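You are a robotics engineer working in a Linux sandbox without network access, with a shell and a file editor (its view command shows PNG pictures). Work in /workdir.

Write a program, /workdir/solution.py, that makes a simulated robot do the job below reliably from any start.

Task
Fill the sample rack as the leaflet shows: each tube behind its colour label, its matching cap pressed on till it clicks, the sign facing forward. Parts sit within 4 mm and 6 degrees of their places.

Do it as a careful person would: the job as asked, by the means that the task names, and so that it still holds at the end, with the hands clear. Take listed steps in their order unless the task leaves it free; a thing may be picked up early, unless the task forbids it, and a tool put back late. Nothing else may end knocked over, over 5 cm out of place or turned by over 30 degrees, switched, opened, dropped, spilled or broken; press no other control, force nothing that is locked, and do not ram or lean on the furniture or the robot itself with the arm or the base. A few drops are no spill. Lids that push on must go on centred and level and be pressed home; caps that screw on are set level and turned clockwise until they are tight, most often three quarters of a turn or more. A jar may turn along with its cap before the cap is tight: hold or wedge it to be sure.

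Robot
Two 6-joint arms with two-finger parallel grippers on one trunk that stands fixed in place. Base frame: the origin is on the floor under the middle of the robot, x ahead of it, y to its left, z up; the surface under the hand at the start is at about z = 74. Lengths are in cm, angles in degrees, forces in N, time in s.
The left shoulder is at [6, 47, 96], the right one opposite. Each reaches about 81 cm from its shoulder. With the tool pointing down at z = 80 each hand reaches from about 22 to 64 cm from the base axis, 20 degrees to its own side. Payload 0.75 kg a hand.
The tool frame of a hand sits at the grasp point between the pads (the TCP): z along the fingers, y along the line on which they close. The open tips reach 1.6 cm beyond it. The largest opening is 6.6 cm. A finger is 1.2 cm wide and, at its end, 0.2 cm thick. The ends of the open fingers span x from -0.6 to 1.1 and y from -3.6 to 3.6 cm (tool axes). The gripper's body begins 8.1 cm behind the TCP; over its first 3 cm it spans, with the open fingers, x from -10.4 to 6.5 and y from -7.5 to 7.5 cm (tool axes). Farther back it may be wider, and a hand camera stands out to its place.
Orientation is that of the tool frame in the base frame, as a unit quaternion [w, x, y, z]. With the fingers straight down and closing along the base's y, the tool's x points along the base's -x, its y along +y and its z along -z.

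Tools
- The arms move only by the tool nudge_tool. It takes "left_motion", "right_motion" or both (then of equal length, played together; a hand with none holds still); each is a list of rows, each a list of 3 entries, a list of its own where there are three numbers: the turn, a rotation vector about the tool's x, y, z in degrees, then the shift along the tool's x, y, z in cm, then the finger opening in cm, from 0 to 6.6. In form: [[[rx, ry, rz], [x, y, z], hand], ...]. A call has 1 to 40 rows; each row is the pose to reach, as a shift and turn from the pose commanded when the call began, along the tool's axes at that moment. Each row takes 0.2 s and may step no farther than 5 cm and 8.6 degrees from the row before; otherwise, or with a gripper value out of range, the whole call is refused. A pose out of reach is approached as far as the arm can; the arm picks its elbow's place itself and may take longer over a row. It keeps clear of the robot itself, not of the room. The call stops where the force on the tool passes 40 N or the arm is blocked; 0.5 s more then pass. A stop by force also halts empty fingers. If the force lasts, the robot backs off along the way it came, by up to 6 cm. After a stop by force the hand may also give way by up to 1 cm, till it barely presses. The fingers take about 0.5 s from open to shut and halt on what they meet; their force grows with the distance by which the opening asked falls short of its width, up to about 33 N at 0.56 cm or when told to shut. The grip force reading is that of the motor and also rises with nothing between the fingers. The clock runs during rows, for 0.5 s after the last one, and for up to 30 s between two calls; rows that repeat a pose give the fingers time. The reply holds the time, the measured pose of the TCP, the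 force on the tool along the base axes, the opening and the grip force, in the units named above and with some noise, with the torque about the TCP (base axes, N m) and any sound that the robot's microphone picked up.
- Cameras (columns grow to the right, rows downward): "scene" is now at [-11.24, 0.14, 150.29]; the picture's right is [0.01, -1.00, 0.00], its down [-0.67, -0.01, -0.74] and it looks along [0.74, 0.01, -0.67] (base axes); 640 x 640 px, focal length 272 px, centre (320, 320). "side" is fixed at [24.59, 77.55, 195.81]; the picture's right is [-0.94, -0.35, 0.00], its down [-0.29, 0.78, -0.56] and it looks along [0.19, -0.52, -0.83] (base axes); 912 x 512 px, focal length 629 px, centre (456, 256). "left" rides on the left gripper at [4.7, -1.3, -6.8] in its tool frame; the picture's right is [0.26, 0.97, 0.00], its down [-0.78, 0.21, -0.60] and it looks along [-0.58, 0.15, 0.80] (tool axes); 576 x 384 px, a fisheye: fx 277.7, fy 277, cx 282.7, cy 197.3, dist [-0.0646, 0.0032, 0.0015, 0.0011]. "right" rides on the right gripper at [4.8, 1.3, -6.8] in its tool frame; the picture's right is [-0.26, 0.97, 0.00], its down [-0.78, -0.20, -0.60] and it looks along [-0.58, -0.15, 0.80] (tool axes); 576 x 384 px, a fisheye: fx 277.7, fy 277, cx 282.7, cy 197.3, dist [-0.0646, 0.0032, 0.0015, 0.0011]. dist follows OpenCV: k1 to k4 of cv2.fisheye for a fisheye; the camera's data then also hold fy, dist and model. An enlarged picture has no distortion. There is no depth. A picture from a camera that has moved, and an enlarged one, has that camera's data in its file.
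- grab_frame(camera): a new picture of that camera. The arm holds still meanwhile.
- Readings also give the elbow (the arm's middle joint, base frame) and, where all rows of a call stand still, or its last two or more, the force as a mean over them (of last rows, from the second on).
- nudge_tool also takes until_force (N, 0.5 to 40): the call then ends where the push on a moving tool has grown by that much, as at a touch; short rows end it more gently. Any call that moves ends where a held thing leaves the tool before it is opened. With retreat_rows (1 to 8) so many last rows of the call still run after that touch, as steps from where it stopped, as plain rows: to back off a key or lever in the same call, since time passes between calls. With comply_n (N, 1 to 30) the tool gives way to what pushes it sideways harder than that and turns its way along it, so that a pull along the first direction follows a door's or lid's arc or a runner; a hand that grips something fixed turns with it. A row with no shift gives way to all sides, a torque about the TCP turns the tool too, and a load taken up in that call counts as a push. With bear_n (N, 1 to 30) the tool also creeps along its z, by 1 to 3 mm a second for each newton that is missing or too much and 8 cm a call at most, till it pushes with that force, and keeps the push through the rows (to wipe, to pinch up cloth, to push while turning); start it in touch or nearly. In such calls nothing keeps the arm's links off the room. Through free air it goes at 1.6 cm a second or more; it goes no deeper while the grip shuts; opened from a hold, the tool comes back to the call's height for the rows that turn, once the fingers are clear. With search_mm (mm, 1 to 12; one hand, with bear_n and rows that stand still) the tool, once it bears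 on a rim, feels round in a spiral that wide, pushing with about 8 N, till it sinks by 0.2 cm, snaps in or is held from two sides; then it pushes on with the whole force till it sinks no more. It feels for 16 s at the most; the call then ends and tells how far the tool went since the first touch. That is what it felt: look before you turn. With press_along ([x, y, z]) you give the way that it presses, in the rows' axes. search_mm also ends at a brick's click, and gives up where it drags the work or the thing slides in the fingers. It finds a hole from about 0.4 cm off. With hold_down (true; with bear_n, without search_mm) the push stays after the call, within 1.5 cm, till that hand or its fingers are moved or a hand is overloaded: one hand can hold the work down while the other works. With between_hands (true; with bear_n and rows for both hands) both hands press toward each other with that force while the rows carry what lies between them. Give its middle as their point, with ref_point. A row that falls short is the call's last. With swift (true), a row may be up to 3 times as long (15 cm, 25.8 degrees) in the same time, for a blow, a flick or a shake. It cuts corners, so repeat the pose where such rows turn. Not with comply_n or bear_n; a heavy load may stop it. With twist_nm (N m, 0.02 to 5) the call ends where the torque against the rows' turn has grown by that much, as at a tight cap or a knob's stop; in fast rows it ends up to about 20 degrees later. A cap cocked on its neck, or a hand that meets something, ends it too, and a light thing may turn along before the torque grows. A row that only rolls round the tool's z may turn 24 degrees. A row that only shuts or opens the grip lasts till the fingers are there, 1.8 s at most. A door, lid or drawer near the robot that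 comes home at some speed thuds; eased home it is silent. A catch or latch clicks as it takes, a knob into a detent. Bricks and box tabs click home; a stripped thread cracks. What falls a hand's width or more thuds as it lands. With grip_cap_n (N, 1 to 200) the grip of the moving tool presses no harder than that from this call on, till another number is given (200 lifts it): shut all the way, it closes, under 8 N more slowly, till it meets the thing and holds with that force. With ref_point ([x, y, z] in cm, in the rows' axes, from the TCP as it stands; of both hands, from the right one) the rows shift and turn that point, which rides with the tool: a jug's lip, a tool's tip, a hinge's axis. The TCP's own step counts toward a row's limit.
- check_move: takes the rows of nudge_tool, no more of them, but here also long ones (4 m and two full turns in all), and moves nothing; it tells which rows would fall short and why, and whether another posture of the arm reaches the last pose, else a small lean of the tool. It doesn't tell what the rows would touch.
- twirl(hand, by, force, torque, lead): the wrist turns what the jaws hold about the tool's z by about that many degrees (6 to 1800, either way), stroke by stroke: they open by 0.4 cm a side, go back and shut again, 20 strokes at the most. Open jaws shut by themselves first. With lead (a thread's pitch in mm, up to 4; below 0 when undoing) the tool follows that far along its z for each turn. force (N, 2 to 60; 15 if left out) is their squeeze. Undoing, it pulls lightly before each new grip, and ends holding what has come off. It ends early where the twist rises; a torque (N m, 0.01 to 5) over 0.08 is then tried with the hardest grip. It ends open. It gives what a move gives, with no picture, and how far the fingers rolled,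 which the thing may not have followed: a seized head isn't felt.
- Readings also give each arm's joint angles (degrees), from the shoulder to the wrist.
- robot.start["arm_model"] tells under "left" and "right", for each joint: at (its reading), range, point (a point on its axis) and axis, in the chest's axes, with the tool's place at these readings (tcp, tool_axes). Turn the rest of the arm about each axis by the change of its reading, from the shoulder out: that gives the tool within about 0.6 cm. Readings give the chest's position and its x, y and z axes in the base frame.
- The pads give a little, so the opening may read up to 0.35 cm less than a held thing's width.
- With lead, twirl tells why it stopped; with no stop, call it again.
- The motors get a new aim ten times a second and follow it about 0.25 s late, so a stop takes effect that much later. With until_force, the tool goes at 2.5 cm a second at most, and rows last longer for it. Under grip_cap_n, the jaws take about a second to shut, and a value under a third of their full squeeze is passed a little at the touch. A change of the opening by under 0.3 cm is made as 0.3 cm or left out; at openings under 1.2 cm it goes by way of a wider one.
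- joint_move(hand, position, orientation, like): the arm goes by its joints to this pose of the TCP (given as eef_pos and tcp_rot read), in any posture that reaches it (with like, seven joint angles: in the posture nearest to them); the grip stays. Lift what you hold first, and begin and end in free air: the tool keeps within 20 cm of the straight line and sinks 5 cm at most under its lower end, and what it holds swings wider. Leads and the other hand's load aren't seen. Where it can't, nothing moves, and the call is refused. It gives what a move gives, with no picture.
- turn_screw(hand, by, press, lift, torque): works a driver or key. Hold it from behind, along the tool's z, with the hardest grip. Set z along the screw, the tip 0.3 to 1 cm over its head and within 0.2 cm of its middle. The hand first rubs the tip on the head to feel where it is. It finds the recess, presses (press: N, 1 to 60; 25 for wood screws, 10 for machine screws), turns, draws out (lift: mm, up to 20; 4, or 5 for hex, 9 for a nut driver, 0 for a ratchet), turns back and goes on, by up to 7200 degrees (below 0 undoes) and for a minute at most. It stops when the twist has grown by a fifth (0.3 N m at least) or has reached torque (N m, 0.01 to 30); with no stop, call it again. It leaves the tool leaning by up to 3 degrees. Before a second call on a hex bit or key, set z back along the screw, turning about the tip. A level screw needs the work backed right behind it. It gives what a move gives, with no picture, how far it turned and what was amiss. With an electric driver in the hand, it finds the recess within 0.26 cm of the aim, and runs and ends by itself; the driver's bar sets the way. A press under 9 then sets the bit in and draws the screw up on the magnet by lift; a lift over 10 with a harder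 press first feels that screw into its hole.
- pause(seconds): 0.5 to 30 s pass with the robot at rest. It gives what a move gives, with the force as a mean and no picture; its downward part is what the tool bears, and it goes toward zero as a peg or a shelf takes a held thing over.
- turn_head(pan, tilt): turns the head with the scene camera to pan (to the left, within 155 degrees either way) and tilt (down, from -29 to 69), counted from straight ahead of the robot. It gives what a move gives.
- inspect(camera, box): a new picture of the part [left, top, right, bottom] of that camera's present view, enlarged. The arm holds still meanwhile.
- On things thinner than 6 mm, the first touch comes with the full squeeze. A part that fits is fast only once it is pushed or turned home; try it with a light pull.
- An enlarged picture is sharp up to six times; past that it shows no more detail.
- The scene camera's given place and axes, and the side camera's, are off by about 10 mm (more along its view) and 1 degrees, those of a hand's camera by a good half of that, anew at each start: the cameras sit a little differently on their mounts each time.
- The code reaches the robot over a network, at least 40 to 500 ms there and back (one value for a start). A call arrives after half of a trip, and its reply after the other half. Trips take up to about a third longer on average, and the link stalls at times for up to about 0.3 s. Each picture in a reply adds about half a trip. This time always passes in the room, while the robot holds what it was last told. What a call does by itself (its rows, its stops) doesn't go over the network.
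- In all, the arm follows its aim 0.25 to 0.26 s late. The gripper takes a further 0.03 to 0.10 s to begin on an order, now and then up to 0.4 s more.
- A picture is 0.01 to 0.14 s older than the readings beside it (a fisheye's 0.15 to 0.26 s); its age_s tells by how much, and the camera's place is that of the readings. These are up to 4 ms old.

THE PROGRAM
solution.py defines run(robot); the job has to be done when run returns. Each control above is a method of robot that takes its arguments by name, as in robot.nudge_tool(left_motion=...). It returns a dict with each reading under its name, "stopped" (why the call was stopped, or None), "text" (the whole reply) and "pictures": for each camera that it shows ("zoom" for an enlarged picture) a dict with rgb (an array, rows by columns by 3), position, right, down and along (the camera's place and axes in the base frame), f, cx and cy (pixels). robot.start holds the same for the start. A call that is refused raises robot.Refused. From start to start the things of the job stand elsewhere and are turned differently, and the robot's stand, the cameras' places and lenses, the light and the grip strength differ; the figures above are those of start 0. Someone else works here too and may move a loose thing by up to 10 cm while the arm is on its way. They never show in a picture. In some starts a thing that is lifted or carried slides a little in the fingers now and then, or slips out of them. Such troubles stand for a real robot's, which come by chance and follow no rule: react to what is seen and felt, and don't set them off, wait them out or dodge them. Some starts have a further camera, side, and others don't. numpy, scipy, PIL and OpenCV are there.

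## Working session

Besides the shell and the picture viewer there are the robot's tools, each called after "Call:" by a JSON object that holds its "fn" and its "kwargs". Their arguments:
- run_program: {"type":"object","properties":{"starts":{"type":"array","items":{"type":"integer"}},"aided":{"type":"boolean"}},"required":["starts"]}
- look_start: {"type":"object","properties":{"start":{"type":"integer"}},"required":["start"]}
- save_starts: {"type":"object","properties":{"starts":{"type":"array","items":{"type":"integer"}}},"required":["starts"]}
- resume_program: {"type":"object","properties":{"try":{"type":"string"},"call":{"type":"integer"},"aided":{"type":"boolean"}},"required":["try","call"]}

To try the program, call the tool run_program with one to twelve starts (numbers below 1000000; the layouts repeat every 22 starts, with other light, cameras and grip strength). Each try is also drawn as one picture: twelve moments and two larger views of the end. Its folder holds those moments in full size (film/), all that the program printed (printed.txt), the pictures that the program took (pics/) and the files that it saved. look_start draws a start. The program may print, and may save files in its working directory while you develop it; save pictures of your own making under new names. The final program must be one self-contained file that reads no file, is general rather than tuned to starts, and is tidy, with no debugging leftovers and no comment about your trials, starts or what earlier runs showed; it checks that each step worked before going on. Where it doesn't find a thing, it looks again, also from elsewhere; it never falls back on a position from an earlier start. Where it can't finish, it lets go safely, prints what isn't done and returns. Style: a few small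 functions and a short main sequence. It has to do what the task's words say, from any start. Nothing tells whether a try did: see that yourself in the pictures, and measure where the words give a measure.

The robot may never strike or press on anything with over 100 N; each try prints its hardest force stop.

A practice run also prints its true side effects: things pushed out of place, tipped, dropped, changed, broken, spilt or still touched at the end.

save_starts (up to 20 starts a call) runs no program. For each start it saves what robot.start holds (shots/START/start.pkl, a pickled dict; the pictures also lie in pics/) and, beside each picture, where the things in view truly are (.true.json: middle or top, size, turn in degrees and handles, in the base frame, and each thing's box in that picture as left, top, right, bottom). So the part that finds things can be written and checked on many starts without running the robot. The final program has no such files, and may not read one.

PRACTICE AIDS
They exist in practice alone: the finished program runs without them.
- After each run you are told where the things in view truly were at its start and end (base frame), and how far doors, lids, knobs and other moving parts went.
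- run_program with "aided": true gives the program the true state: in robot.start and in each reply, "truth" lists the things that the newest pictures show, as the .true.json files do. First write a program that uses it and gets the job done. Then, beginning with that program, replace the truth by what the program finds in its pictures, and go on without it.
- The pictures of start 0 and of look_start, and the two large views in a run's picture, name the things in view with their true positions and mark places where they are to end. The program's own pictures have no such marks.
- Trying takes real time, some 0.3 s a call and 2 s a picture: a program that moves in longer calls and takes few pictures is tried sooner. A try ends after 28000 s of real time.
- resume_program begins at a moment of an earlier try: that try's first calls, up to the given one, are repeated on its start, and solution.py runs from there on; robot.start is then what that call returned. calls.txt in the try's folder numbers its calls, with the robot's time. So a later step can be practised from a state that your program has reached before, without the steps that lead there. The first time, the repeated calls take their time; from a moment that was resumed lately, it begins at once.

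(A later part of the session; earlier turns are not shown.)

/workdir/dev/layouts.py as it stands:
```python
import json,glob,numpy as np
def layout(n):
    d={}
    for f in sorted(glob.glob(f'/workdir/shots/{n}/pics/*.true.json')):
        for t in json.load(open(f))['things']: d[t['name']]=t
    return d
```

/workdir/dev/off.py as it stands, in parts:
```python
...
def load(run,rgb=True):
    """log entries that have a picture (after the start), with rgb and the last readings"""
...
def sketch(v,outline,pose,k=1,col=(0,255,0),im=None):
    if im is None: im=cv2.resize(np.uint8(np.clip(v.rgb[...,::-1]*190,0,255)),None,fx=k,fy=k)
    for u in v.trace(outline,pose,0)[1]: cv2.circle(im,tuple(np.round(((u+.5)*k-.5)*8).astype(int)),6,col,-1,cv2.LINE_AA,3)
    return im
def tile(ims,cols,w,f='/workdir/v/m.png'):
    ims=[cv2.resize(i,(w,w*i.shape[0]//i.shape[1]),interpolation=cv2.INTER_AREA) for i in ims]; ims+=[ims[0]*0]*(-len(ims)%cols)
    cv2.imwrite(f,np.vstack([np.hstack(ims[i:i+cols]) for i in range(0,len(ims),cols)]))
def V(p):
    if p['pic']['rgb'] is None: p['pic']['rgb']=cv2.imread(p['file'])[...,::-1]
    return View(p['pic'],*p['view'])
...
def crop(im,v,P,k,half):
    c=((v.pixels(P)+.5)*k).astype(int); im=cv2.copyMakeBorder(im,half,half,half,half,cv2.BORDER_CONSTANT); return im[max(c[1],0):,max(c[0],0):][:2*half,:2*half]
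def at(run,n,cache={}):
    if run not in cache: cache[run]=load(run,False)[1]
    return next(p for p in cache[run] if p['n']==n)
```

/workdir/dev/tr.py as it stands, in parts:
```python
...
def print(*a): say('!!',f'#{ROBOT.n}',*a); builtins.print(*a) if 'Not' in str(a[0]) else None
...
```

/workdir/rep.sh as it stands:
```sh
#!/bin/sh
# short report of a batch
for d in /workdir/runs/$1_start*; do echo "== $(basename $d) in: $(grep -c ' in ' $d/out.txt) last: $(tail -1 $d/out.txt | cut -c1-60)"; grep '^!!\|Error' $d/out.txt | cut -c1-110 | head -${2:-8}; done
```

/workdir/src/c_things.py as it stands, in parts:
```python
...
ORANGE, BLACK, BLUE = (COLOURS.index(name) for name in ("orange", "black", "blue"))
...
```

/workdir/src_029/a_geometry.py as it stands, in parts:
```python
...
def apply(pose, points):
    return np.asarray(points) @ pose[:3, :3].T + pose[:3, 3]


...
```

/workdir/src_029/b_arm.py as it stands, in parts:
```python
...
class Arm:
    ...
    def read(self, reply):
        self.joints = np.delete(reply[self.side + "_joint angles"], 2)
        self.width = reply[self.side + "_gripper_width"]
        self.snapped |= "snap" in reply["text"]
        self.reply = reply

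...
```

Call:
{"fn": "run_program", "kwargs": {"starts": [27,33,34,35,36,37,38,39,40,41,42,43], "aided": true}}

```text
start 27: the program ran to its end; ended at 1073 s after 736 calls; force stops 0; side effects: none; picture: runs/030_start27/film.png
truly, at the start (base frame, cm): sample rack middle [61.9, -10.8, 79.9], turned -101.0 degrees; black button tube middle [58.2, 34.7, 78.8], turned -61.0 degrees; red button tube middle [64.0, -34.2, 78.8], turned -90.0 degrees; blue button tube middle [52.4, 18.9, 78.8], turned -94.0 degrees; yellow button tube middle [62.4, -44.9, 78.8], turned -54.0 degrees; green button tube middle [57.3, 27.6, 78.8], turned -112.0 degrees; pink button tube middle [61.6, -54.8, 78.8], turned -108.0 degrees; orange button tube middle [46.4, 5.8, 78.8], turned -98.0 degrees; purple button tube middle [54.1, -37.0, 78.8], turned -56.0 degrees; header sign middle [64.0, 15.3, 79.2], turned -51.0 degrees; black tube cap middle [48.4, -37.1, 75.0], turned 105.0 degrees; red tube cap middle [37.5, 23.5, 75.0], turned -23.0 degrees; blue tube cap middle [36.1, -48.4, 75.0], turned 153.0 degrees; yellow tube cap middle [32.6, 1.2, 75.0], turned -59.0 degrees; green tube cap middle [47.2, -25.5, 75.0], turned 71.0 degrees; pink tube cap middle [47.4, 20.4, 75.0], turned -97.0 degrees
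truly, at the end (base frame, cm): sample rack middle [37.8, 0.1, 79.9], turned -88.0 degrees; black button tube middle [33.0, 11.3, 79.8], turned -61.0 degrees; red button tube middle [33.1, 4.8, 79.8], turned -71.0 degrees; blue button tube middle [33.3, -1.7, 79.8], turned -73.0 degrees; yellow button tube middle [33.6, -8.2, 79.8], turned -27.0 degrees; green button tube middle [39.4, 8.3, 83.0], turned -55.0 degrees; pink button tube middle [39.6, 1.7, 83.0], turned -66.0 degrees; orange button tube middle [39.8, -4.8, 83.0], turned -132.0 degrees; purple button tube middle [40.0, -11.3, 83.0], turned -47.0 degrees; header sign middle [43.7, 0.3, 88.8], turned -88.0 degrees; black tube cap middle [33.0, 11.3, 84.4], turned 168.0 degrees; red tube cap middle [33.1, 4.8, 84.4], turned -4.0 degrees; blue tube cap middle [33.3, -1.7, 84.4], turned -102.0 degrees; yellow tube cap middle [33.6, -8.2, 84.4], turned -40.0 degrees; green tube cap middle [39.4, 8.2, 87.6], turned -10.0 degrees; pink tube cap middle [39.6, 1.7, 87.6], turned -77.0 degrees
CRASH

start 33: the program ran to its end; ended at 1122 s after 752 calls; force stops 0; side effects: none; picture: runs/030_start33/film.png
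truly, at the start (base frame, cm): sample rack middle [56.2, -1.5, 79.9], turned -92.0 degrees; black button tube middle [63.2, 43.3, 78.8], turned -76.0 degrees; red button tube middle [57.3, -20.4, 78.8], turned -95.0 degrees; blue button tube middle [52.6, 26.7, 78.8], turned -88.0 degrees; yellow button tube middle [58.3, -33.3, 78.8], turned -83.0 degrees; green button tube middle [52.0, 37.8, 78.8], turned -121.0 degrees; pink button tube middle [54.6, -37.8, 78.8], turned -3.0 degrees; orange button tube middle [55.8, 21.9, 78.8], turned -104.0 degrees; purple button tube middle [51.7, -27.4, 78.8], turned -110.0 degrees; header sign middle [62.0, 29.5, 79.2], turned -89.0 degrees; black tube cap middle [33.2, -18.5, 75.0], turned 108.0 degrees; red tube cap middle [40.1, 32.4, 75.0], turned -48.0 degrees; blue tube cap middle [35.3, -39.5, 75.0], turned -145.0 degrees; yellow tube cap middle [41.5, 17.8, 75.0], turned -104.0 degrees; green tube cap middle [39.6, -16.2, 75.0], turned 67.0 degrees; pink tube cap middle [34.8, 23.6, 75.0], turned 131.0 degrees
truly, at the end (base frame, cm): sample rack middle [36.7, -1.2, 79.9], turned -86.0 degrees; black button tube middle [31.2, 9.7, 79.8], turned -12.0 degrees; red button tube middle [31.8, 3.3, 79.8], turned -119.0 degrees; blue button tube middle [32.3, -3.2, 79.8], turned -75.0 degrees; yellow button tube middle [32.8, -9.7, 79.8], turned -62.0 degrees; green button tube middle [37.8, 7.1, 83.0], turned -106.0 degrees; pink button tube middle [38.4, 0.5, 83.0], turned 16.0 degrees; orange button tube middle [38.9, -6.0, 83.0], turned -80.0 degrees; purple button tube middle [39.5, -12.5, 83.0], turned -96.0 degrees; header sign middle [42.9, -0.6, 88.7], turned -85.0 degrees; black tube cap middle [31.2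, 9.7, 84.4], turned -86.0 degrees; red tube cap middle [31.8, 3.3, 84.4], turned -28.0 degrees; blue tube cap middle [32.3, -3.2, 84.4], turned -145.0 degrees; yellow tube cap middle [32.8, -9.7, 84.4], turned -174.0 degrees; green tube cap middle [37.8, 7.1, 87.6], turned -43.0 degrees; pink tube cap middle [38.4, 0.5, 87.6], turned 70.0 degrees

start 34: the program ran to its end; ended at 636 s after 448 calls; force stops 0; side effects: none; picture: runs/030_start34/film.png
truly, at the start (base frame, cm): sample rack middle [58.6, -10.9, 79.9], turned -90.0 degrees; black button tube middle [40.2, 22.6, 78.8], turned -100.0 degrees; red button tube middle [43.1, -24.6, 78.8], turned -67.0 degrees; blue button tube middle [62.1, 12.1, 78.8], turned -111.0 degrees; yellow button tube middle [61.0, -41.5, 78.8], turned -122.0 degrees; green button tube middle [59.8, 20.3, 78.8], turned -96.0 degrees; pink button tube middle [54.1, -52.7, 78.8], turned -63.0 degrees; orange button tube middle [53.4, 9.8, 78.8], turned -111.0 degrees; purple button tube middle [64.3, -32.0, 78.8], turned -56.0 degrees; header sign middle [72.8, 17.9, 79.2], turned -129.0 degrees; black tube cap middle [32.8, -25.1, 75.0], turned 143.0 degrees; red tube cap middle [51.6, 26.5, 75.0], turned -4.0 degrees; blue tube cap middle [33.9, -38.3, 75.0], turned 146.0 degrees; yellow tube cap middle [47.2, 4.5, 75.0], turned -56.0 degrees; green tube cap middle [40.6, -30.2, 75.0], turned 57.0 degrees; pink tube cap middle [38.9, 8.5, 75.0], turned -179.0 degrees
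truly, at the end (base frame, cm): sample rack middle [35.3, -1.6, 79.9], turned -90.0 degrees; black button tube middle [40.2, 22.6, 78.8], turned -100.0 degrees; red button tube middle [40.6, -49.9, 78.8], turned -88.0 degrees; blue button tube middle [62.1, 12.1, 78.8], turned -111.0 degrees; yellow button tube middle [61.0, -41.5, 78.8], turned -122.0 degrees; green button tube middle [37.2, 6.5, 83.0], turned -77.0 degrees; pink button tube middle [37.2, 0.0, 83.0], turned -28.0 degrees; orange button tube middle [37.8, 51.3, 75.4], turned -21.0 degrees; purple button tube middle [64.3, -32.0, 78.8], turned -56.0 degrees; header sign middle [72.8, 17.9, 79.2], turned -129.0 degrees; black tube cap middle [32.8, -25.1, 75.0], turned 143.0 degrees; red tube cap middle [51.6, 26.5, 75.0], turned -4.0 degrees; blue tube cap middle [33.9, -38.3, 75.0], turned 146.0 degrees; yellow tube cap middle [30.0, 27.7, 75.0], turned -126.0 degrees; green tube cap middle [40.6, -30.2, 75.0], turned 57.0 degrees; pink tube cap middle [49.9, 41.5, 75.0], turned -128.0 degrees
Not done: orange tube, purple tube, black tube, red tube, blue tube, yellow tube, green cap, pink cap, orange cap, purple cap, black cap, red cap, blue cap, yellow cap, sign

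start 35: the program ran to its end; ended at 1190 s after 784 calls; force stops 0; side effects: none; picture: runs/030_start35/film.png
truly, at the start (base frame, cm): sample rack middle [50.9, -0.6, 79.9], turned 155.0 degrees; black button tube middle [61.9, 42.3, 78.8], turned -117.0 degrees; red button tube middle [58.4, -23.6, 78.8], turned -122.0 degrees; blue button tube middle [61.2, 17.0, 78.8], turned 106.0 degrees; yellow button tube middle [58.5, -31.4, 78.8], turned 101.0 degrees; green button tube middle [57.9, 31.1, 78.8], turned -90.0 degrees; pink button tube middle [50.9, -34.8, 78.8], turned -73.0 degrees; orange button tube middle [51.5, 21.2, 78.8], turned -117.0 degrees; purple button tube middle [52.7, -18.0, 78.8], turned -107.0 degrees; header sign middle [66.7, 30.9, 79.2], turned -88.0 degrees; black tube cap middle [39.6, -27.7, 75.0], turned 120.0 degrees; red tube cap middle [35.1, 32.9, 75.0], turned -34.0 degrees; blue tube cap middle [41.6, -39.6, 75.0], turned -151.0 degrees; yellow tube cap middle [38.0, 18.9, 75.0], turned -30.0 degrees; green tube cap middle [51.4, -24.0, 75.0], turned 93.0 degrees; pink tube cap middle [47.2, 33.0, 75.0], turned -24.0 degrees
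truly, at the end (base frame, cm): sample rack middle [36.9, -1.2, 79.9], turned -89.0 degrees; black button tube middle [32.3, 10.2, 79.8], turned -125.0 degrees; red button tube middle [32.4, 3.6, 79.8], turned -146.0 degrees; blue button tube middle [32.4, -2.7, 79.8], turned 125.0 degrees; yellow button tube middle [32.4, -9.4, 79.8], turned 111.0 degrees; green button tube middle [38.7, 7.0, 83.0], turned -80.0 degrees; pink button tube middle [38.7, 0.5, 83.0], turned -78.0 degrees; orange button tube middle [38.8, -6.1, 83.0], turned -79.0 degrees; purple button tube middle [38.9, -12.5, 83.0], turned -131.0 degrees; header sign middle [43.1, -1.0, 88.7], turned -89.0 degrees; black tube cap middle [32.3, 10.2, 84.4], turned 71.0 degrees; red tube cap middle [32.4, 3.6, 84.4], turned -14.0 degrees; blue tube cap middle [32.4, -2.7, 84.4], turned 164.0 degrees; yellow tube cap middle [32.4, -9.4, 84.4], turned -118.0 degrees; green tube cap middle [38.7, 7.0, 87.6], turned 123.0 degrees; pink tube cap middle [38.7, 0.5, 87.6], turned -104.0 degrees

start 36: the program ran to its end; ended at 404 s after 277 calls; force stops 1, the hardest at 40 N; side effects: none; picture: runs/030_start36/film.png
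truly, at the start (base frame, cm): sample rack middle [56.5, -0.7, 79.9], turned -100.0 degrees; black button tube middle [58.0, 44.9, 78.8], turned -177.0 degrees; red button tube middle [63.5, -24.3, 78.8], turned -66.0 degrees; blue button tube middle [53.7, 27.9, 78.8], turned -55.0 degrees; yellow button tube middle [58.2, -31.6, 78.8], turned -67.0 degrees; green button tube middle [52.5, 34.2, 78.8], turned -79.0 degrees; pink button tube middle [58.1, -40.6, 78.8], turned -115.0 degrees; orange button tube middle [42.8, 12.5, 78.8], turned -70.0 degrees; purple button tube middle [41.1, -13.3, 78.8], turned -119.0 degrees; header sign middle [63.6, 32.8, 79.2], turned -65.0 degrees; black tube cap middle [55.4, -25.2, 75.0], turned 118.0 degrees; red tube cap middle [36.2, 28.8, 75.0], turned 15.0 degrees; blue tube cap middle [34.8, -40.1, 75.0], turned -155.0 degrees; yellow tube cap middle [42.2, 20.6, 75.0], turned -88.0 degrees; green tube cap middle [47.8, -20.9, 75.0], turned 66.0 degrees; pink tube cap middle [46.7, 30.3, 75.0], turned -63.0 degrees
truly, at the end (base frame, cm): sample rack middle [56.5, -0.7, 79.9], turned -100.0 degrees; black button tube middle [58.0, 44.9, 78.8], turned -177.0 degrees; red button tube middle [63.5, -24.3, 78.8], turned -66.0 degrees; blue button tube middle [53.7, 27.9, 78.8], turned -55.0 degrees; yellow button tube middle [58.2, -31.6, 78.8], turned -67.0 degrees; green button tube middle [52.5, 34.2, 78.8], turned -79.0 degrees; pink button tube middle [58.1, -40.6, 78.8], turned -115.0 degrees; orange button tube middle [35.4, 48.1, 78.8], turned -60.0 degrees; purple button tube middle [29.1, -28.7, 78.8], turned -159.0 degrees; header sign middle [63.6, 32.8, 79.2], turned -65.0 degrees; black tube cap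 middle [55.4, -25.2, 75.0], turned 118.0 degrees; red tube cap middle [36.2, 28.8, 75.0], turned 15.0 degrees; blue tube cap middle [34.8, -40.1, 75.0], turned -155.0 degrees; yellow tube cap middle [42.2, 20.6, 75.0], turned -88.0 degrees; green tube cap middle [50.7, -51.3, 75.0], turned 6.0 degrees; pink tube cap middle [46.7, 30.3, 75.0], turned -63.0 degrees
Not done: green tube, pink tube, orange tube, purple tube, black tube, red tube, blue tube, yellow tube, green cap, pink cap, orange cap, purple cap, black cap, red cap, blue cap, yellow cap, sign

start 37: the program ran to its end; ended at 194 s after 138 calls; force stops 0; side effects: none; picture: runs/030_start37/film.png
truly, at the start (base frame, cm): sample rack middle [58.9, 8.9, 79.9], turned -93.0 degrees; black button tube middle [39.2, 44.2, 78.8], turned -23.0 degrees; red button tube middle [56.9, -9.7, 78.8], turned -82.0 degrees; blue button tube middle [57.8, 38.0, 78.8], turned -92.0 degrees; yellow button tube middle [63.1, -23.8, 78.8], turned -114.0 degrees; green button tube middle [51.6, 40.1, 78.8], turned -116.0 degrees; pink button tube middle [57.5, -22.8, 78.8], turned 14.0 degrees; orange button tube middle [59.5, 28.8, 78.8], turned -53.0 degrees; purple button tube middle [51.4, -11.7, 78.8], turned -54.0 degrees; header sign middle [70.5, 40.6, 79.2], turned -82.0 degrees; black tube cap middle [36.7, -16.5, 75.0], turned 118.0 degrees; red tube cap middle [52.0, 46.1, 75.0], turned 17.0 degrees; blue tube cap middle [42.7, -33.9, 75.0], turned 159.0 degrees; yellow tube cap middle [42.9, 29.2, 75.0], turned -87.0 degrees; green tube cap middle [32.2, 1.8, 75.0], turned 97.0 degrees; pink tube cap middle [41.7, 37.1, 75.0], turned -132.0 degrees
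truly, at the end (base frame, cm): sample rack middle [58.9, 8.9, 79.9], turned -93.0 degrees; black button tube middle [39.2, 44.2, 78.8], turned -23.0 degrees; red button tube middle [56.9, -9.7, 78.8], turned -82.0 degrees; blue button tube middle [57.8, 38.0, 78.8], turned -92.0 degrees; yellow button tube middle [63.1, -23.8, 78.8], turned -114.0 degrees; green button tube middle [51.6, 40.1, 78.8], turned -116.0 degrees; pink button tube middle [57.5, -22.8, 78.8], turned 14.0 degrees; orange button tube middle [59.5, 28.8, 78.8], turned -53.0 degrees; purple button tube middle [29.9, -29.8, 78.8], turned -94.0 degrees; header sign middle [70.5, 40.6, 79.2], turned -82.0 degrees; black tube cap middle [36.7, -16.5, 75.0], turned 118.0 degrees; red tube cap middle [52.0, 46.1, 75.0], turned 17.0 degrees; blue tube cap middle [42.7, -33.9, 75.0], turned 159.0 degrees; yellow tube cap middle [42.9, 29.2, 75.0], turned -87.0 degrees; green tube cap middle [32.2, 1.8, 75.0], turned 97.0 degrees; pink tube cap middle [41.7, 37.1, 75.0], turned -132.0 degrees
Not done: green tube, pink tube, orange tube, purple tube, black tube, red tube, blue tube, yellow tube, green cap, pink cap, orange cap, purple cap, black cap, red cap, blue cap, yellow cap, sign

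start 38: the program ran to its end; ended at 1509 s after 839 calls; force stops 0; side effects: none; picture: runs/030_start38/film.png
truly, at the start (base frame, cm): sample rack middle [55.0, -5.9, 79.9], turned 5.0 degrees; black button tube middle [51.1, 41.9, 78.8], turned 155.0 degrees; red button tube middle [59.2, -23.5, 78.8], turned -122.0 degrees; blue button tube middle [37.6, 19.1, 78.8], turned 133.0 degrees; yellow button tube middle [62.1, -29.4, 78.8], turned -95.0 degrees; green button tube middle [55.8, 30.7, 78.8], turned -114.0 degrees; pink button tube middle [63.9, -37.9, 78.8], turned -80.0 degrees; orange button tube middle [44.4, 13.7, 78.8], turned -92.0 degrees; purple button tube middle [64.6, -22.2, 78.8], turned -104.0 degrees; header sign middle [75.6, 18.1, 79.2], turned -103.0 degrees; black tube cap middle [51.8, -26.4, 75.0], turned 95.0 degrees; red tube cap middle [55.2, 20.0, 75.0], turned 28.0 degrees; blue tube cap middle [32.6, -28.8, 75.0], turned 152.0 degrees; yellow tube cap middle [56.1, 8.8, 75.0], turned -127.0 degrees; green tube cap middle [33.0, -12.2, 75.0], turned 56.0 degrees; pink tube cap middle [36.7, 24.3, 75.0], turned -88.0 degrees
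truly, at the end (base frame, cm): sample rack middle [35.2, -2.7, 79.9], turned -89.0 degrees; black button tube middle [30.6, 8.7, 79.8], turned 157.0 degrees; red button tube middle [30.6, 2.1, 79.8], turned -78.0 degrees; blue button tube middle [30.8, -4.3, 79.8], turned 170.0 degrees; yellow button tube middle [30.8, -10.8, 79.8], turned -80.0 degrees; green button tube middle [36.9, 5.6, 83.0], turned -100.0 degrees; pink button tube middle [37.0, -1.0, 83.0], turned -55.0 degrees; orange button tube middle [37.2, -7.5, 83.0], turned -136.0 degrees; purple button tube middle [37.3, -14.0, 83.0], turned -72.0 degrees; header sign middle [41.5, -2.4, 88.7], turned -89.0 degrees; black tube cap middle [30.6, 8.7, 84.4], turned 86.0 degrees; red tube cap middle [30.6, 2.1, 84.4], turned 8.0 degrees; blue tube cap middle [30.8, -4.3, 84.4], turned 114.0 degrees; yellow tube cap middle [30.8, -10.8, 84.4], turned -137.0 degrees; green tube cap middle [36.9, 5.6, 87.6], turned 125.0 degrees; pink tube cap middle [37.0, -1.0, 87.6], turned 148.0 degrees

start 39: the program ran to its end; ended at 1393 s after 783 calls; force stops 0; side effects: none; picture: runs/030_start39/film.png
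truly, at the start (base frame, cm): sample rack middle [58.6, -10.2, 79.9], turned -87.0 degrees; black button tube middle [64.3, 28.5, 78.8], turned -153.0 degrees; red button tube middle [56.1, -29.7, 78.8], turned -88.0 degrees; blue button tube middle [63.0, 9.7, 78.8], turned 66.0 degrees; yellow button tube middle [64.8, -35.7, 78.8], turned -64.0 degrees; green button tube middle [59.1, 18.6, 78.8], turned -75.0 degrees; pink button tube middle [55.7, -44.8, 78.8], turned -98.0 degrees; orange button tube middle [53.1, 13.0, 78.8], turned 40.0 degrees; purple button tube middle [56.4, -38.8, 78.8], turned -123.0 degrees; header sign middle [74.6, 16.9, 79.2], turned -102.0 degrees; black tube cap middle [36.4, -34.2, 75.0], turned 108.0 degrees; red tube cap middle [36.9, 22.9, 75.0], turned -31.0 degrees; blue tube cap middle [32.9, -47.4, 75.0], turned -172.0 degrees; yellow tube cap middle [39.9, 7.1, 75.0], turned -74.0 degrees; green tube cap middle [43.9, -21.0, 75.0], turned 94.0 degrees; pink tube cap middle [44.6, 15.4, 75.0], turned -43.0 degrees
truly, at the end (base frame, cm): sample rack middle [34.5, -1.6, 79.9], turned -89.0 degrees; black button tube middle [29.7, 9.7, 79.8], turned -142.0 degrees; red button tube middle [29.9, 3.2, 79.8], turned -79.0 degrees; blue button tube middle [30.0, -3.3, 79.8], turned 105.0 degrees; yellow button tube middle [30.2, -9.8, 79.8], turned -44.0 degrees; green button tube middle [36.2, 6.7, 83.0], turned -45.0 degrees; pink button tube middle [36.3, 0.0, 83.0], turned -103.0 degrees; orange button tube middle [36.5, -6.4, 83.0], turned 87.0 degrees; purple button tube middle [36.7, -12.9, 83.0], turned -111.0 degrees; header sign middle [40.7, -1.3, 88.7], turned -89.0 degrees; black tube cap middle [29.7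, 9.7, 84.4], turned -159.0 degrees; red tube cap middle [29.9, 3.2, 84.4], turned -43.0 degrees; blue tube cap middle [30.0, -3.3, 84.4], turned 131.0 degrees; yellow tube cap middle [30.2, -9.8, 84.4], turned 47.0 degrees; green tube cap middle [36.2, 6.7, 87.6], turned 146.0 degrees; pink tube cap middle [36.3, 0.0, 87.6], turned -34.0 degrees

start 40: the program ran to its end; ended at 1402 s after 908 calls; force stops 0; side effects: none; picture: runs/030_start40/film.png
truly, at the start (base frame, cm): sample rack middle [63.7, -10.8, 79.9], turned -79.0 degrees; black button tube middle [60.2, 25.2, 78.8], turned -97.0 degrees; red button tube middle [47.3, -21.5, 78.8], turned -85.0 degrees; blue button tube middle [45.0, 5.3, 78.8], turned -113.0 degrees; yellow button tube middle [64.0, -34.6, 78.8], turned -88.0 degrees; green button tube middle [58.7, 10.5, 78.8], turned -110.0 degrees; pink button tube middle [53.8, -49.6, 78.8], turned -116.0 degrees; orange button tube middle [50.5, -1.6, 78.8], turned -71.0 degrees; purple button tube middle [64.5, -39.7, 78.8], turned -128.0 degrees; header sign middle [70.4, 20.1, 79.2], turned -126.0 degrees; black tube cap middle [39.9, -28.8, 75.0], turned 73.0 degrees; red tube cap middle [52.7, 11.5, 75.0], turned 51.0 degrees; blue tube cap middle [55.8, -37.4, 75.0], turned 178.0 degrees; yellow tube cap middle [36.7, 4.6, 75.0], turned -66.0 degrees; green tube cap middle [49.8, -34.8, 75.0], turned 41.0 degrees; pink tube cap middle [33.3, 11.4, 75.0], turned -90.0 degrees
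truly, at the end (base frame, cm): sample rack middle [36.3, -1.3, 79.9], turned -91.0 degrees; black button tube middle [32.0, 10.2, 79.8], turned -83.0 degrees; red button tube middle [31.8, 3.6, 79.8], turned -63.0 degrees; blue button tube middle [31.7, -2.8, 79.8], turned -60.0 degrees; yellow button tube middle [31.7, -9.4, 79.8], turned -67.0 degrees; green button tube middle [38.4, 6.7, 83.0], turned -165.0 degrees; pink button tube middle [38.2, 0.2, 83.0], turned -66.0 degrees; orange button tube middle [38.1, -6.3, 83.0], turned -69.0 degrees; purple button tube middle [38.0, -12.8, 83.0], turned -158.0 degrees; header sign middle [42.5, -1.3, 88.7], turned -91.0 degrees; black tube cap middle [32.0, 10.2, 84.4], turned 24.0 degrees; red tube cap middle [31.8, 3.6, 84.4], turned 149.0 degrees; blue tube cap middle [31.7, -2.8, 84.4], turned -163.0 degrees; yellow tube cap middle [31.7, -9.4, 84.4], turned -45.0 degrees; green tube cap middle [38.4, 6.7, 87.6], turned 122.0 degrees; pink tube cap middle [38.2, 0.2, 87.6], turned -10.0 degrees

start 41: the program ran to its end; ended at 1389 s after 846 calls; force stops 0; side effects: none; picture: runs/030_start41/film.png
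truly, at the start (base frame, cm): sample rack middle [53.7, -1.3, 79.9], turned -88.0 degrees; black button tube middle [65.3, 37.8, 78.8], turned -74.0 degrees; red button tube middle [42.0, -13.3, 78.8], turned -108.0 degrees; blue button tube middle [49.9, 26.4, 78.8], turned -68.0 degrees; yellow button tube middle [52.7, -32.7, 78.8], turned 135.0 degrees; green button tube middle [62.2, 24.7, 78.8], turned -75.0 degrees; pink button tube middle [59.1, -35.6, 78.8], turned -93.0 degrees; orange button tube middle [66.2, 11.0, 78.8], turned -108.0 degrees; purple button tube middle [54.2, -20.8, 78.8], turned -60.0 degrees; header sign middle [74.3, 30.2, 79.2], turned -118.0 degrees; black tube cap middle [41.1, -27.8, 75.0], turned 75.0 degrees; red tube cap middle [34.8, 32.7, 75.0], turned -13.0 degrees; blue tube cap middle [53.7, -43.8, 75.0], turned 167.0 degrees; yellow tube cap middle [35.1, 10.4, 75.0], turned -120.0 degrees; green tube cap middle [45.1, -21.6, 75.0], turned 68.0 degrees; pink tube cap middle [45.9, 18.6, 75.0], turned -166.0 degrees
truly, at the end (base frame, cm): sample rack middle [35.1, -2.0, 79.9], turned -91.0 degrees; black button tube middle [30.7, 9.4, 79.8], turned -77.0 degrees; red button tube middle [30.7, 2.9, 79.8], turned -80.0 degrees; blue button tube middle [30.5, -3.5, 79.8], turned -57.0 degrees; yellow button tube middle [30.4, -10.0, 79.8], turned 145.0 degrees; green button tube middle [37.1, 6.2, 83.0], turned -63.0 degrees; pink button tube middle [37.0, -0.4, 83.0], turned -82.0 degrees; orange button tube middle [36.9, -6.8, 83.0], turned -87.0 degrees; purple button tube middle [36.9, -13.4, 83.0], turned -92.0 degrees; header sign middle [41.3, -1.9, 88.7], turned -91.0 degrees; black tube cap middle [30.7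, 9.4, 84.4], turned 25.0 degrees; red tube cap middle [30.7, 2.9, 84.4], turned 17.0 degrees; blue tube cap middle [30.5, -3.5, 84.4], turned -164.0 degrees; yellow tube cap middle [30.4, -10.0, 84.4], turned -152.0 degrees; green tube cap middle [37.1, 6.2, 87.6], turned 28.0 degrees; pink tube cap middle [37.0, -0.4, 87.6], turned -155.0 degrees

start 42: the program ran to its end; ended at 444 s after 312 calls; force stops 1, the hardest at 40 N; side effects: none; picture: runs/030_start42/film.png
truly, at the start (base frame, cm): sample rack middle [56.1, 3.0, 79.9], turned 5.0 degrees; black button tube middle [56.5, 43.9, 78.8], turned -61.0 degrees; red button tube middle [60.2, -16.8, 78.8], turned -83.0 degrees; blue button tube middle [39.6, 21.4, 78.8], turned -134.0 degrees; yellow button tube middle [59.2, -27.3, 78.8], turned -120.0 degrees; green button tube middle [51.1, 33.6, 78.8], turned 44.0 degrees; pink button tube middle [56.1, -33.8, 78.8], turned -91.0 degrees; orange button tube middle [46.9, 15.1, 78.8], turned -107.0 degrees; purple button tube middle [51.9, -17.6, 78.8], turned 116.0 degrees; header sign middle [61.2, 26.1, 79.2], turned -75.0 degrees; black tube cap middle [34.9, -16.2, 75.0], turned 84.0 degrees; red tube cap middle [51.3, 25.7, 75.0], turned 0.0 degrees; blue tube cap middle [34.9, -40.6, 75.0], turned 168.0 degrees; yellow tube cap middle [36.3, 11.1, 75.0], turned -125.0 degrees; green tube cap middle [41.9, -22.9, 75.0], turned 104.0 degrees; pink tube cap middle [39.0, 28.4, 75.0], turned -64.0 degrees
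truly, at the end (base frame, cm): sample rack middle [44.3, -10.7, 79.9], turned -25.0 degrees; black button tube middle [56.5, 43.9, 78.8], turned -61.0 degrees; red button tube middle [60.2, -16.8, 78.8], turned -83.0 degrees; blue button tube middle [39.6, 21.4, 78.8], turned -134.0 degrees; yellow button tube middle [59.2, -27.3, 78.8], turned -120.0 degrees; green button tube middle [51.1, 33.6, 78.8], turned 44.0 degrees; pink button tube middle [56.1, -33.8, 78.8], turned -91.0 degrees; orange button tube middle [36.0, 41.7, 78.8], turned -9.0 degrees; purple button tube middle [29.1, -28.7, 78.8], turned 85.0 degrees; header sign middle [61.2, 26.1, 79.2], turned -75.0 degrees; black tube cap middle [35.2, -48.0, 75.0], turned 35.0 degrees; red tube cap middle [51.3, 25.7, 75.0], turned 0.0 degrees; blue tube cap middle [34.9, -40.6, 75.0], turned 168.0 degrees; yellow tube cap middle [41.6, 51.4, 75.0], turned -174.0 degrees; green tube cap middle [48.8, -44.9, 75.0], turned 124.0 degrees; pink tube cap middle [39.0, 28.4, 75.0], turned -64.0 degrees
Not done: green tube, pink tube, orange tube, purple tube, black tube, red tube, blue tube, yellow tube, green cap, pink cap, orange cap, purple cap, black cap, red cap, blue cap, yellow cap, sign

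start 43: the program ran to its end; ended at 1250 s after 798 calls; force stops 0; side effects: none; picture: runs/030_start43/film.png
truly, at the start (base frame, cm): sample rack middle [57.6, 9.7, 79.9], turned -85.0 degrees; black button tube middle [53.2, 51.2, 78.8], turned -83.0 degrees; red button tube middle [61.3, -15.3, 78.8], turned -61.0 degrees; blue button tube middle [51.2, 37.8, 78.8], turned -59.0 degrees; yellow button tube middle [64.1, -27.5, 78.8], turned -77.0 degrees; green button tube middle [53.5, 43.2, 78.8], turned -92.0 degrees; pink button tube middle [64.0, -21.5, 78.8], turned -115.0 degrees; orange button tube middle [42.2, 24.0, 78.8], turned 123.0 degrees; purple button tube middle [40.4, -4.1, 78.8], turned -93.0 degrees; header sign middle [62.8, 39.8, 79.2], turned -112.0 degrees; black tube cap middle [33.0, -10.2, 75.0], turned 134.0 degrees; red tube cap middle [36.0, 36.0, 75.0], turned 61.0 degrees; blue tube cap middle [48.7, -34.6, 75.0], turned 170.0 degrees; yellow tube cap middle [51.8, 31.7, 75.0], turned -17.0 degrees; green tube cap middle [44.0, -14.9, 75.0], turned 53.0 degrees; pink tube cap middle [42.6, 35.4, 75.0], turned -47.0 degrees
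truly, at the end (base frame, cm): sample rack middle [36.2, -0.9, 79.9], turned -89.0 degrees; black button tube middle [31.5, 10.4, 79.8], turned -90.0 degrees; red button tube middle [31.7, 3.9, 79.8], turned -56.0 degrees; blue button tube middle [31.9, -2.6, 79.8], turned -55.0 degrees; yellow button tube middle [31.9, -9.1, 79.8], turned -70.0 degrees; green button tube middle [38.1, 7.3, 83.0], turned -124.0 degrees; pink button tube middle [38.1, 0.7, 83.0], turned -145.0 degrees; orange button tube middle [38.3, -5.7, 83.0], turned 108.0 degrees; purple button tube middle [38.4, -12.2, 83.0], turned -114.0 degrees; header sign middle [42.6, -0.6, 88.7], turned -89.0 degrees; black tube cap middle [31.5, 10.3, 84.4], turned 44.0 degrees; red tube cap middle [31.7, 3.9, 84.4], turned 79.0 degrees; blue tube cap middle [31.9, -2.6, 84.4], turned 161.0 degrees; yellow tube cap middle [31.9, -9.1, 84.4], turned -99.0 degrees; green tube cap middle [38.1, 7.3, 87.6], turned -125.0 degrees; pink tube cap middle [38.1, 0.7, 87.6], turned -118.0 degrees
```

```bash
cd /workdir; ./rep.sh 030 10; tail -22 runs/030_start27/out.txt | cut -c1-170
```

```text
== 030_start27 in: 24 last: 
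!! #731 the sign is not to be seen
AttributeError: 'Thing' object has no attribute 'kind'
== 030_start33 in: 17 last: !! #752 The rack is filled.
!! #752 The rack is filled.
== 030_start34 in: 5 last: !! #448 Not done: orange tube, purple tube, black tube, red 
!! #342 the orange tube has slid in the fingers
!! #365 the orange tube is not where it was
!! #378 the orange tube is not where it was
!! #391 the orange tube is not where it was
!! #404 the orange tube is not where it was
!! #417 the orange tube is not where it was
!! #430 the orange tube is not where it was
!! #443 the orange tube is not where it was
!! #448 Not done: orange tube, purple tube, black tube, red tube, blue tube, yellow tube, green cap, pink cap,
== 030_start35 in: 17 last: !! #784 The rack is filled.
!! #784 The rack is filled.
== 030_start36 in: 1 last: !! #277 Not done: green tube, pink tube, orange tube, purple
!! #141 the fingers missed the rack's hole
!! #157 the fingers missed the rack's hole
!! #176 the fingers missed the rack's hole
!! #197 the fingers missed the rack's hole
!! #213 the fingers missed the rack's hole
!! #232 the fingers missed the rack's hole
!! #250 the fingers missed the rack's hole
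!! #268 the fingers missed the rack's hole
!! #277 Not done: green tube, pink tube, orange tube, purple tube, black tube, red tube, blue tube, yellow tub
== 030_start37 in: 0 last: !! #138 Not done: green tube, pink tube, orange tube, purple
!! #85 the black tube is out of reach
!! #92 the black tube is out of reach
!! #99 the black tube is out of reach
!! #106 the black tube is out of reach
!! #113 the black tube is out of reach
!! #120 the black tube is out of reach
!! #127 the black tube is out of reach
!! #134 the black tube is out of reach
!! #138 Not done: green tube, pink tube, orange tube, purple tube, black tube, red tube, blue tube, yellow tub
== 030_start38 in: 18 last: !! #839 The rack is filled.
!! #839 The rack is filled.
== 030_start39 in: 17 last: !! #783 The rack is filled.
!! #91 the yellow cap is not where it was
!! #783 The rack is filled.
== 030_start40 in: 17 last: !! #908 The rack is filled.
!! #908 The rack is filled.
== 030_start41 in: 17 last: !! #846 The rack is filled.
!! #846 The rack is filled.
== 030_start42 in: 0 last: !! #312 Not done: green tube, pink tube, orange tube, purple
!! #185 the black cap has been moved
!! #240 the rack is not where it was
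!! #251 the rack is not where it was
!! #262 the rack is not where it was
!! #273 the rack is not where it was
!! #284 the rack is not where it was
!! #295 the rack is not where it was
!! #306 the rack is not where it was
!! #312 Not done: green tube, pink tube, orange tube, purple tube, black tube, red tube, blue tube, yellow tub
== 030_start43 in: 17 last: !! #798 The rack is filled.
!! #798 The rack is filled.
    try: (resumed if STATE else _run)(ROBOT)
         ~~~~~~~~~~~~~~~~~~~~~~~~~~~~^^^^^^^
  File "solution.py", line 1448, in run
    if not fill_rack(bench):
           ~~~~~~~~~^^^^^^^
  File "solution.py", line 1431, in fill_rack
    and (bench.sign.done or insist(bench, place_sign)) and insist(bench, check_all))
                            ~~~~~~^^^^^^^^^^^^^^^^^^^
  File "solution.py", line 1388, in insist
    recover(bench)
    ~~~~~~~^^^^^^^
  File "solution.py", line 1377, in recover
    set_down(bench, hand)
    ~~~~~~~~^^^^^^^^^^^^^
  File "solution.py", line 988, in set_down
    measure_hold(hand)
    ~~~~~~~~~~~~^^^^^^
  File "solution.py", line 932, in measure_hold
    pinch, first = shift(GRIPS[part.kind][0] * Z), hand.pose @ hand.first_hold
                               ^^^^^^^^^
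AttributeError: 'Thing' object has no attribute 'kind'
```

```bash
cd /workdir && sed -n '/== place_sign/,$p' runs/030_start27/out.txt | grep '^#\|^!!' | cut -c1-170; grep -B1 ' in ' runs/030_start27/out.txt | grep -v '^--' | cut -c1-150 | head -60
```

```text
#688 == place_sign play [0.39 -0.20 -0.11 0.12] [0.34 0.03 -0.25 0.22]
#691 tipping left 0 30 5 20
#694 sign [63.68 15.19 79.17] yaw -52.6 lean 0.0 sup 0.53 [64.0, 15.3, 79.2] -51.0 0
#695 tip [-0.04 0.01 -0.36] [16.2, -9.9, -2.1] w 6.6 [64.0, 15.3, 79.2] -51.0 0  
#696 tip [0.00 0.13 0.02] [-16.1, 10.1, 1.3] w 6.6 [64.0, 15.3, 79.2] -51.0 0  
#697 tip [0.07 -0.01 0.14] [-7.0, 4.0, 2.8] w 4.8 [64.0, 15.3, 79.2] -51.0 0  
#698 tip [0.13 0.18 0.17] [-17.3, 8.7, 1.6] w 3.21 [63.7, 15.0, 79.2] -51.0 6  
#699 tip [0.09 0.20 0.12] [-20.1, 9.8, 1.3] w 1.8 [63.7, 15.0, 79.2] -51.0 6  
#700 tip [0.03 0.12 0.08] [-20.4, 8.6, 0.6] w 0.39 [63.7, 15.1, 79.3] -52.0 6  
#701 tip [-0.03 0.24 -0.59] [1.2, 0.9, -7.1] w 0.39 [63.6, 15.1, 81.2] -52.0 5  
#708 sign [42.02 33.23 83.00] yaw -90.1 lean 0.1 sup 0.68 [41.6, 33.7, 82.8] -89.0 0
#710 stood [0.34 0.04 0.26] [-1.2, 2.5, 13.2] w 0.39 [41.7, 34.5, 78.7] -89.0 0  
#714 regrip [0.45 0.16 0.11] [-2.5, -0.6, -0.7] w 0.39 [42.2, 34.5, 78.8] -89.0 0  
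#719 rack [37.89 -0.40 73.95] yaw -88.9 lean 0.4 sup 0.66
#719 rack [37.97 -0.39 73.98] yaw -89.1 lean 0.3 sup 0.93
#719 sign [44.41 -0.24 94.09] yaw -89.1 lean 0.4 sup 0.76 [44.3, 0.3, 94.4] -88.0 1
#719 signhold [-1.30 -0.00 8.71] lean 24.3
#726 hover [13.97 -5.05 -0.38 0.80 0.29 3.74] true [0.29 -0.96 3.75] 15 -89.0 [37.8, 0.0, 79.9] -88.0 [0.4, -0.4, -6.0]  
#727 in [-0.00 0.06 -0.03 -0.09 -0.05 -0.13] true [0.02 -0.05 0.05] 1 -88.0 [37.8, 0.1, 79.9] -88.0 [-15.8, 14.0, -2.4]  
#728 rack [38.00 -0.40 73.99] yaw -89.1 lean 0.2 sup 0.91
#728 sign [44.15 -0.17 88.75] yaw -88.9 lean 0.4 sup 0.57 [44.1, 0.3, 88.8] -88.0 1
#728 miss [0.00 0.29 0.00 -0.08 0.00 0.01]
#731 rack [37.99 -0.39 73.98] yaw -89.1 lean 0.2 sup 0.91
#731 sign [44.15 -0.14 87.97] yaw -88.9 lean 1.7 sup 0.29 [43.7, 0.3, 88.8] -88.0 5
!! #731 the sign is not to be seen
#233 hover [-0.06 -0.44 3.32] lean 12 true [-0.14 -0.37 3.05] tilt 12 [-7.7, 8.6, -0.1]  
#234 in [0.29 -0.12 0.28] lean 1 true [0.15 -0.04 -0.05] tilt 0 [-2.9, 3.4, 15.3]  
#265 hover [-0.08 0.42 3.25] lean 12 true [-0.09 0.37 3.46] tilt 13 [5.7, 9.2, -1.8]  
#266 in [0.21 -0.05 -0.26] lean 1 true [0.15 -0.15 0.05] tilt 1 [0.1, 0.5, 12.6]  
#291 hover [-0.01 -0.46 3.41] lean 12 true [-0.17 -0.40 3.55] tilt 12 [-9.9, 15.3, -1.7]  
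#292 in [0.26 -0.15 -0.06] lean 1 true [0.08 -0.03 0.05] tilt 1 [-6.6, 11.5, 7.5]  
#318 hover [0.01 -0.47 3.42] lean 12 true [-0.24 -0.39 3.55] tilt 12 [0.0, 0.1, -5.9]  
#319 in [0.33 0.02 -0.20] lean 1 true [0.07 0.00 -0.05] tilt 1 [1.3, 2.1, 12.0]  
#343 hover [0.05 0.57 2.06] lean 20 true [-0.08 0.45 2.11] tilt 20 [0.4, 1.2, 3.7]  
#344 in [0.33 0.01 0.12] lean 1 true [0.22 -0.10 0.15] tilt 3 [-0.7, 0.0, 10.2]  
#377 hover [-0.06 -0.56 2.06] lean 20 true [-0.12 -0.42 2.21] tilt 20 [-0.9, 1.8, -6.1]  
#378 in [0.19 -0.02 0.03] lean 1 true [0.11 0.12 0.15] tilt 1 [2.0, -2.7, 9.9]  
#413 hover [-0.12 -0.60 1.82] lean 20  [4.8, -10.6, -3.6]  
#414 in [0.29 0.01 0.14] lean 1  [4.9, -6.1, 12.5]  
#441 hover [-0.02 -0.65 2.30] lean 20  [0.3, 0.6, 4.2]  
#442 in [0.16 -0.01 0.06] lean 0  [0.6, 2.7, 10.1]  
#475 hover [0.00 0.52 3.40] lean 12 true [-0.13 0.56 3.46] tilt 13 [0.6, -1.5, 4.2]  
#476 in [0.27 -0.04 -0.13] lean 1 true [0.14 -0.01 -0.05] tilt 1 [-0.7, -2.5, 13.4]  
#505 hover [0.08 0.43 3.44] lean 12 true [-0.15 0.38 3.26] tilt 12 [-1.9, -4.5, 2.4]  
#506 in [0.44 0.10 0.07] lean 1 true [0.18 0.05 -0.05] tilt 0 [-5.7, -13.2, 12.4]  
#536 hover [-0.03 0.59 3.37] lean 12 true [-0.01 0.69 3.06] tilt 12 [0.2, -1.3, -5.1]  
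#537 in [0.47 -0.19 0.35] lean 1 true [0.35 -0.08 0.05] tilt 2 [-0.9, -3.8, 18.4]  
#561 hover [-0.04 0.44 3.55] lean 12 true [-0.37 0.52 3.46] tilt 12 [0.2, 1.9, 4.4]  
#562 in [0.22 0.09 0.02] lean 1 true [-0.06 0.18 -0.05] tilt 0 [-0.5, -1.9, 12.2]  
#586 hover [-0.01 -0.60 2.27] lean 20 true [-0.14 -0.62 2.41] tilt 20 [1.2, -0.5, 4.2]  
#587 in [0.26 -0.08 -0.06] lean 1 true [0.14 0.01 0.15] tilt 1 [5.3, 19.0, 2.2]  
#620 hover [0.02 -0.54 2.11] lean 20 true [-0.10 -0.47 2.11] tilt 20 [1.5, -2.5, 4.8]  
#621 in [0.21 -0.01 0.18] lean 1 true [0.20 0.09 0.15] tilt 1 [-2.0, 1.0, 9.5]  
#648 hover [-0.07 0.57 2.24] lean 20 true [-0.18 0.68 2.31] tilt 20 [1.8, 1.9, 4.1]  
#649 in [0.29 0.15 0.12] lean 1 true [0.14 0.14 0.15] tilt 1 [-6.5, -11.5, 4.0]  
#676 hover [0.08 -0.46 2.17] lean 20 true [-0.06 -0.43 2.31] tilt 20 [1.3, -3.8, 4.4]  
#677 in [0.13 -0.11 -0.02] lean 1 true [-0.01 -0.09 0.15] tilt 0 [-4.9, 7.4, 8.5]  
#726 hover [13.97 -5.05 -0.38 0.80 0.29 3.74] true [0.29 -0.96 3.75] 15 -89.0 [37.8, 0.0, 79.9] -88.0 [0.4, -0.4, -6.0]  
#727 in [-0.00 0.06 -0.03 -0.09 -0.05 -0.13] true [0.02 -0.05 0.05] 1 -88.0 [37.8, 0.1, 79.9] -88.0 [-15.8, 14.0, -2.4]  
Traceback (most recent call last):
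  File "solution.py", line 1581, in run
  File "solution.py", line 1448, in run
  File "solution.py", line 1431, in fill_rack
  File "solution.py", line 1388, in insist
  File "solution.py", line 1377, in recover
  File "solution.py", line 988, in set_down
  File "solution.py", line 932, in measure_hold
```

```bash
cd /workdir && cat > q13.py <<'E'
exec(open('dev/off.py').read())
run,side,name,n0,n1=sys.argv[1:6]
log=pickle.load(open(f'runs/{run}/log.pkl','rb'))
for e in log:
    if int(n0)<=e['n']<=int(n1):
        t=next((t for t in e.get('truth',[]) if name in t['name']),{})
        print(e['n'],e['call'][:7],e.get('time_s'),e.get(side+'_eef_pos'),e.get(side+'_ft_force'),e.get(side+'_gripper_width'),t.get('centre'),t.get('tilt'),t.get('yaw'),(e.get('stopped') or '')[:60],[l for l in e['text'].split('\n') if 'heard' in l])
E
python q13.py 030_start27 left sign 726 736; for d in runs/030_start* runs/029_start*; do grep ' sign \[' $d/out.txt | tail -3 | cut -c1-100; done | grep -v 'sup 0.[789]\|sup 1'; cat > q10.py <<'E'
exec(open('dev/off.py').read())
ims=[]
for n in (728,731):
    p=at('030_start27',n); v=V(p); nt=p['note']
    im=sketch(v,sign_outline,nt[1],2); ims.append(cv2.resize(crop(im,v,apply(nt[1],5*Z),2,330),(660,660))[110:550])
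    ims.append(cv2.resize(crop(cv2.resize(cv2.cvtColor(np.uint8(v.layers[BLUE]*255),cv2.COLOR_GRAY2BGR),None,fx=2,fy=2),v,apply(nt[1],5*Z),2,330),(660,660))[110:550])
tile(ims,2,600)
E
python q10.py
```

```text
726 nudge_t 1055.3 [42.57, 2.06, 95.46] [0.4, -0.4, -6.0] 0.39 [43.2, -0.1, 92.5] 15 -89.0  []
727 nudge_t 1062.1 [44.26, 2.17, 92.27] [-15.8, 14.0, -2.4] 0.39 [44.1, 0.3, 88.8] 1 -88.0  []
728 inspect None None None None [44.1, 0.3, 88.8] 1 -88.0  []
729 nudge_t 1063.5 [44.22, 2.19, 92.28] [2.6, -2.0, 0.9] 0.39 [44.1, 0.3, 88.9] 1 -88.0  []
730 nudge_t 1065.9 [44.24, 2.21, 92.3] [-9.8, 8.4, -4.2] 3.0 [43.7, 0.3, 88.8] 5 -88.0  []
731 inspect None None None None [43.7, 0.3, 88.8] 5 -88.0  []
732 nudge_t 1067.1 [44.22, 2.23, 92.33] [6.5, -4.9, 1.7] 3.0 [43.7, 0.3, 88.8] 5 -88.0  []
733 nudge_t 1069.3 [44.3, 2.33, 99.06] [-13.6, 13.4, -5.9] 3.0 [43.7, 0.3, 88.8] 5 -88.0  []
734 joint_m 1070.2 [44.28, 2.38, 99.16] [-5.4, 4.6, -3.0] 3.0 [43.7, 0.3, 88.8] 5 -88.0  []
735 nudge_t 1072.8 [37.48, 31.34, 99.58] [10.9, -3.5, 2.5] 3.0 [43.7, 0.3, 88.8] 5 -88.0  []
736 inspect None None None None [43.7, 0.3, 88.8] 5 -88.0  []
#728 sign [44.15 -0.17 88.75] yaw -88.9 lean 0.4 sup 0.57 [44.1, 0.3, 88.8] -88.0 1
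#731 sign [44.15 -0.14 87.97] yaw -88.9 lean 1.7 sup 0.29 [43.7, 0.3, 88.8] -88.0 5
#742 sign [43.48 -0.64 88.55] yaw -86.0 lean 0.6 sup 0.68 [42.8, -0.6, 88.9] -86.0 1
#898 sign [42.52 -1.17 88.73] yaw -91.3 lean 0.3 sup 0.56 [42.5, -1.3, 89.0] -91.0 0
#901 sign [42.52 -1.17 88.56] yaw -91.3 lean 0.3 sup 0.61 [42.5, -1.3, 88.7] -91.0 0
#908 sign [42.51 -1.36 88.55] yaw -91.3 lean 0.2 sup 0.57 [42.5, -1.3, 88.7] -91.0 0
#836 sign [41.42 -1.40 88.53] yaw -90.6 lean 0.6 sup 0.57 [41.3, -1.9, 89.0] -91.0 1
#839 sign [41.42 -1.38 88.44] yaw -90.6 lean 0.2 sup 0.61 [41.3, -1.9, 88.7] -91.0 0
#846 sign [41.46 -1.55 88.57] yaw -90.4 lean 0.1 sup 0.59 [41.3, -1.9, 88.7] -91.0 0
#788 sign [42.11 -0.82 88.71] yaw -89.4 lean 0.7 sup 0.60 [42.5, -0.6, 89.0] -89.0 1
#791 sign [42.11 -0.82 88.61] yaw -89.4 lean 0.5 sup 0.67 [42.6, -0.6, 88.7] -89.0 0
#721 sign [41.42 -0.84 88.62] yaw -88.2 lean 0.3 sup 0.63 [41.7, -0.9, 88.8] -88.0 0
#724 sign [41.42 -0.84 88.59] yaw -88.2 lean 0.1 sup 0.63 [41.7, -0.9, 88.7] -88.0 0
#966 sign [42.77 -2.35 88.54] yaw -92.8 lean 0.8 sup 0.52 [43.5, -2.6, 88.9] -93.0 1
#969 sign [42.76 -2.42 88.44] yaw -92.8 lean 0.3 sup 0.50 [43.5, -2.7, 88.7] -93.0 0
#749 sign [42.84 -2.74 88.65] yaw -90.1 lean 0.4 sup 0.63 [43.1, -2.4, 89.0] -90.0 1
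```

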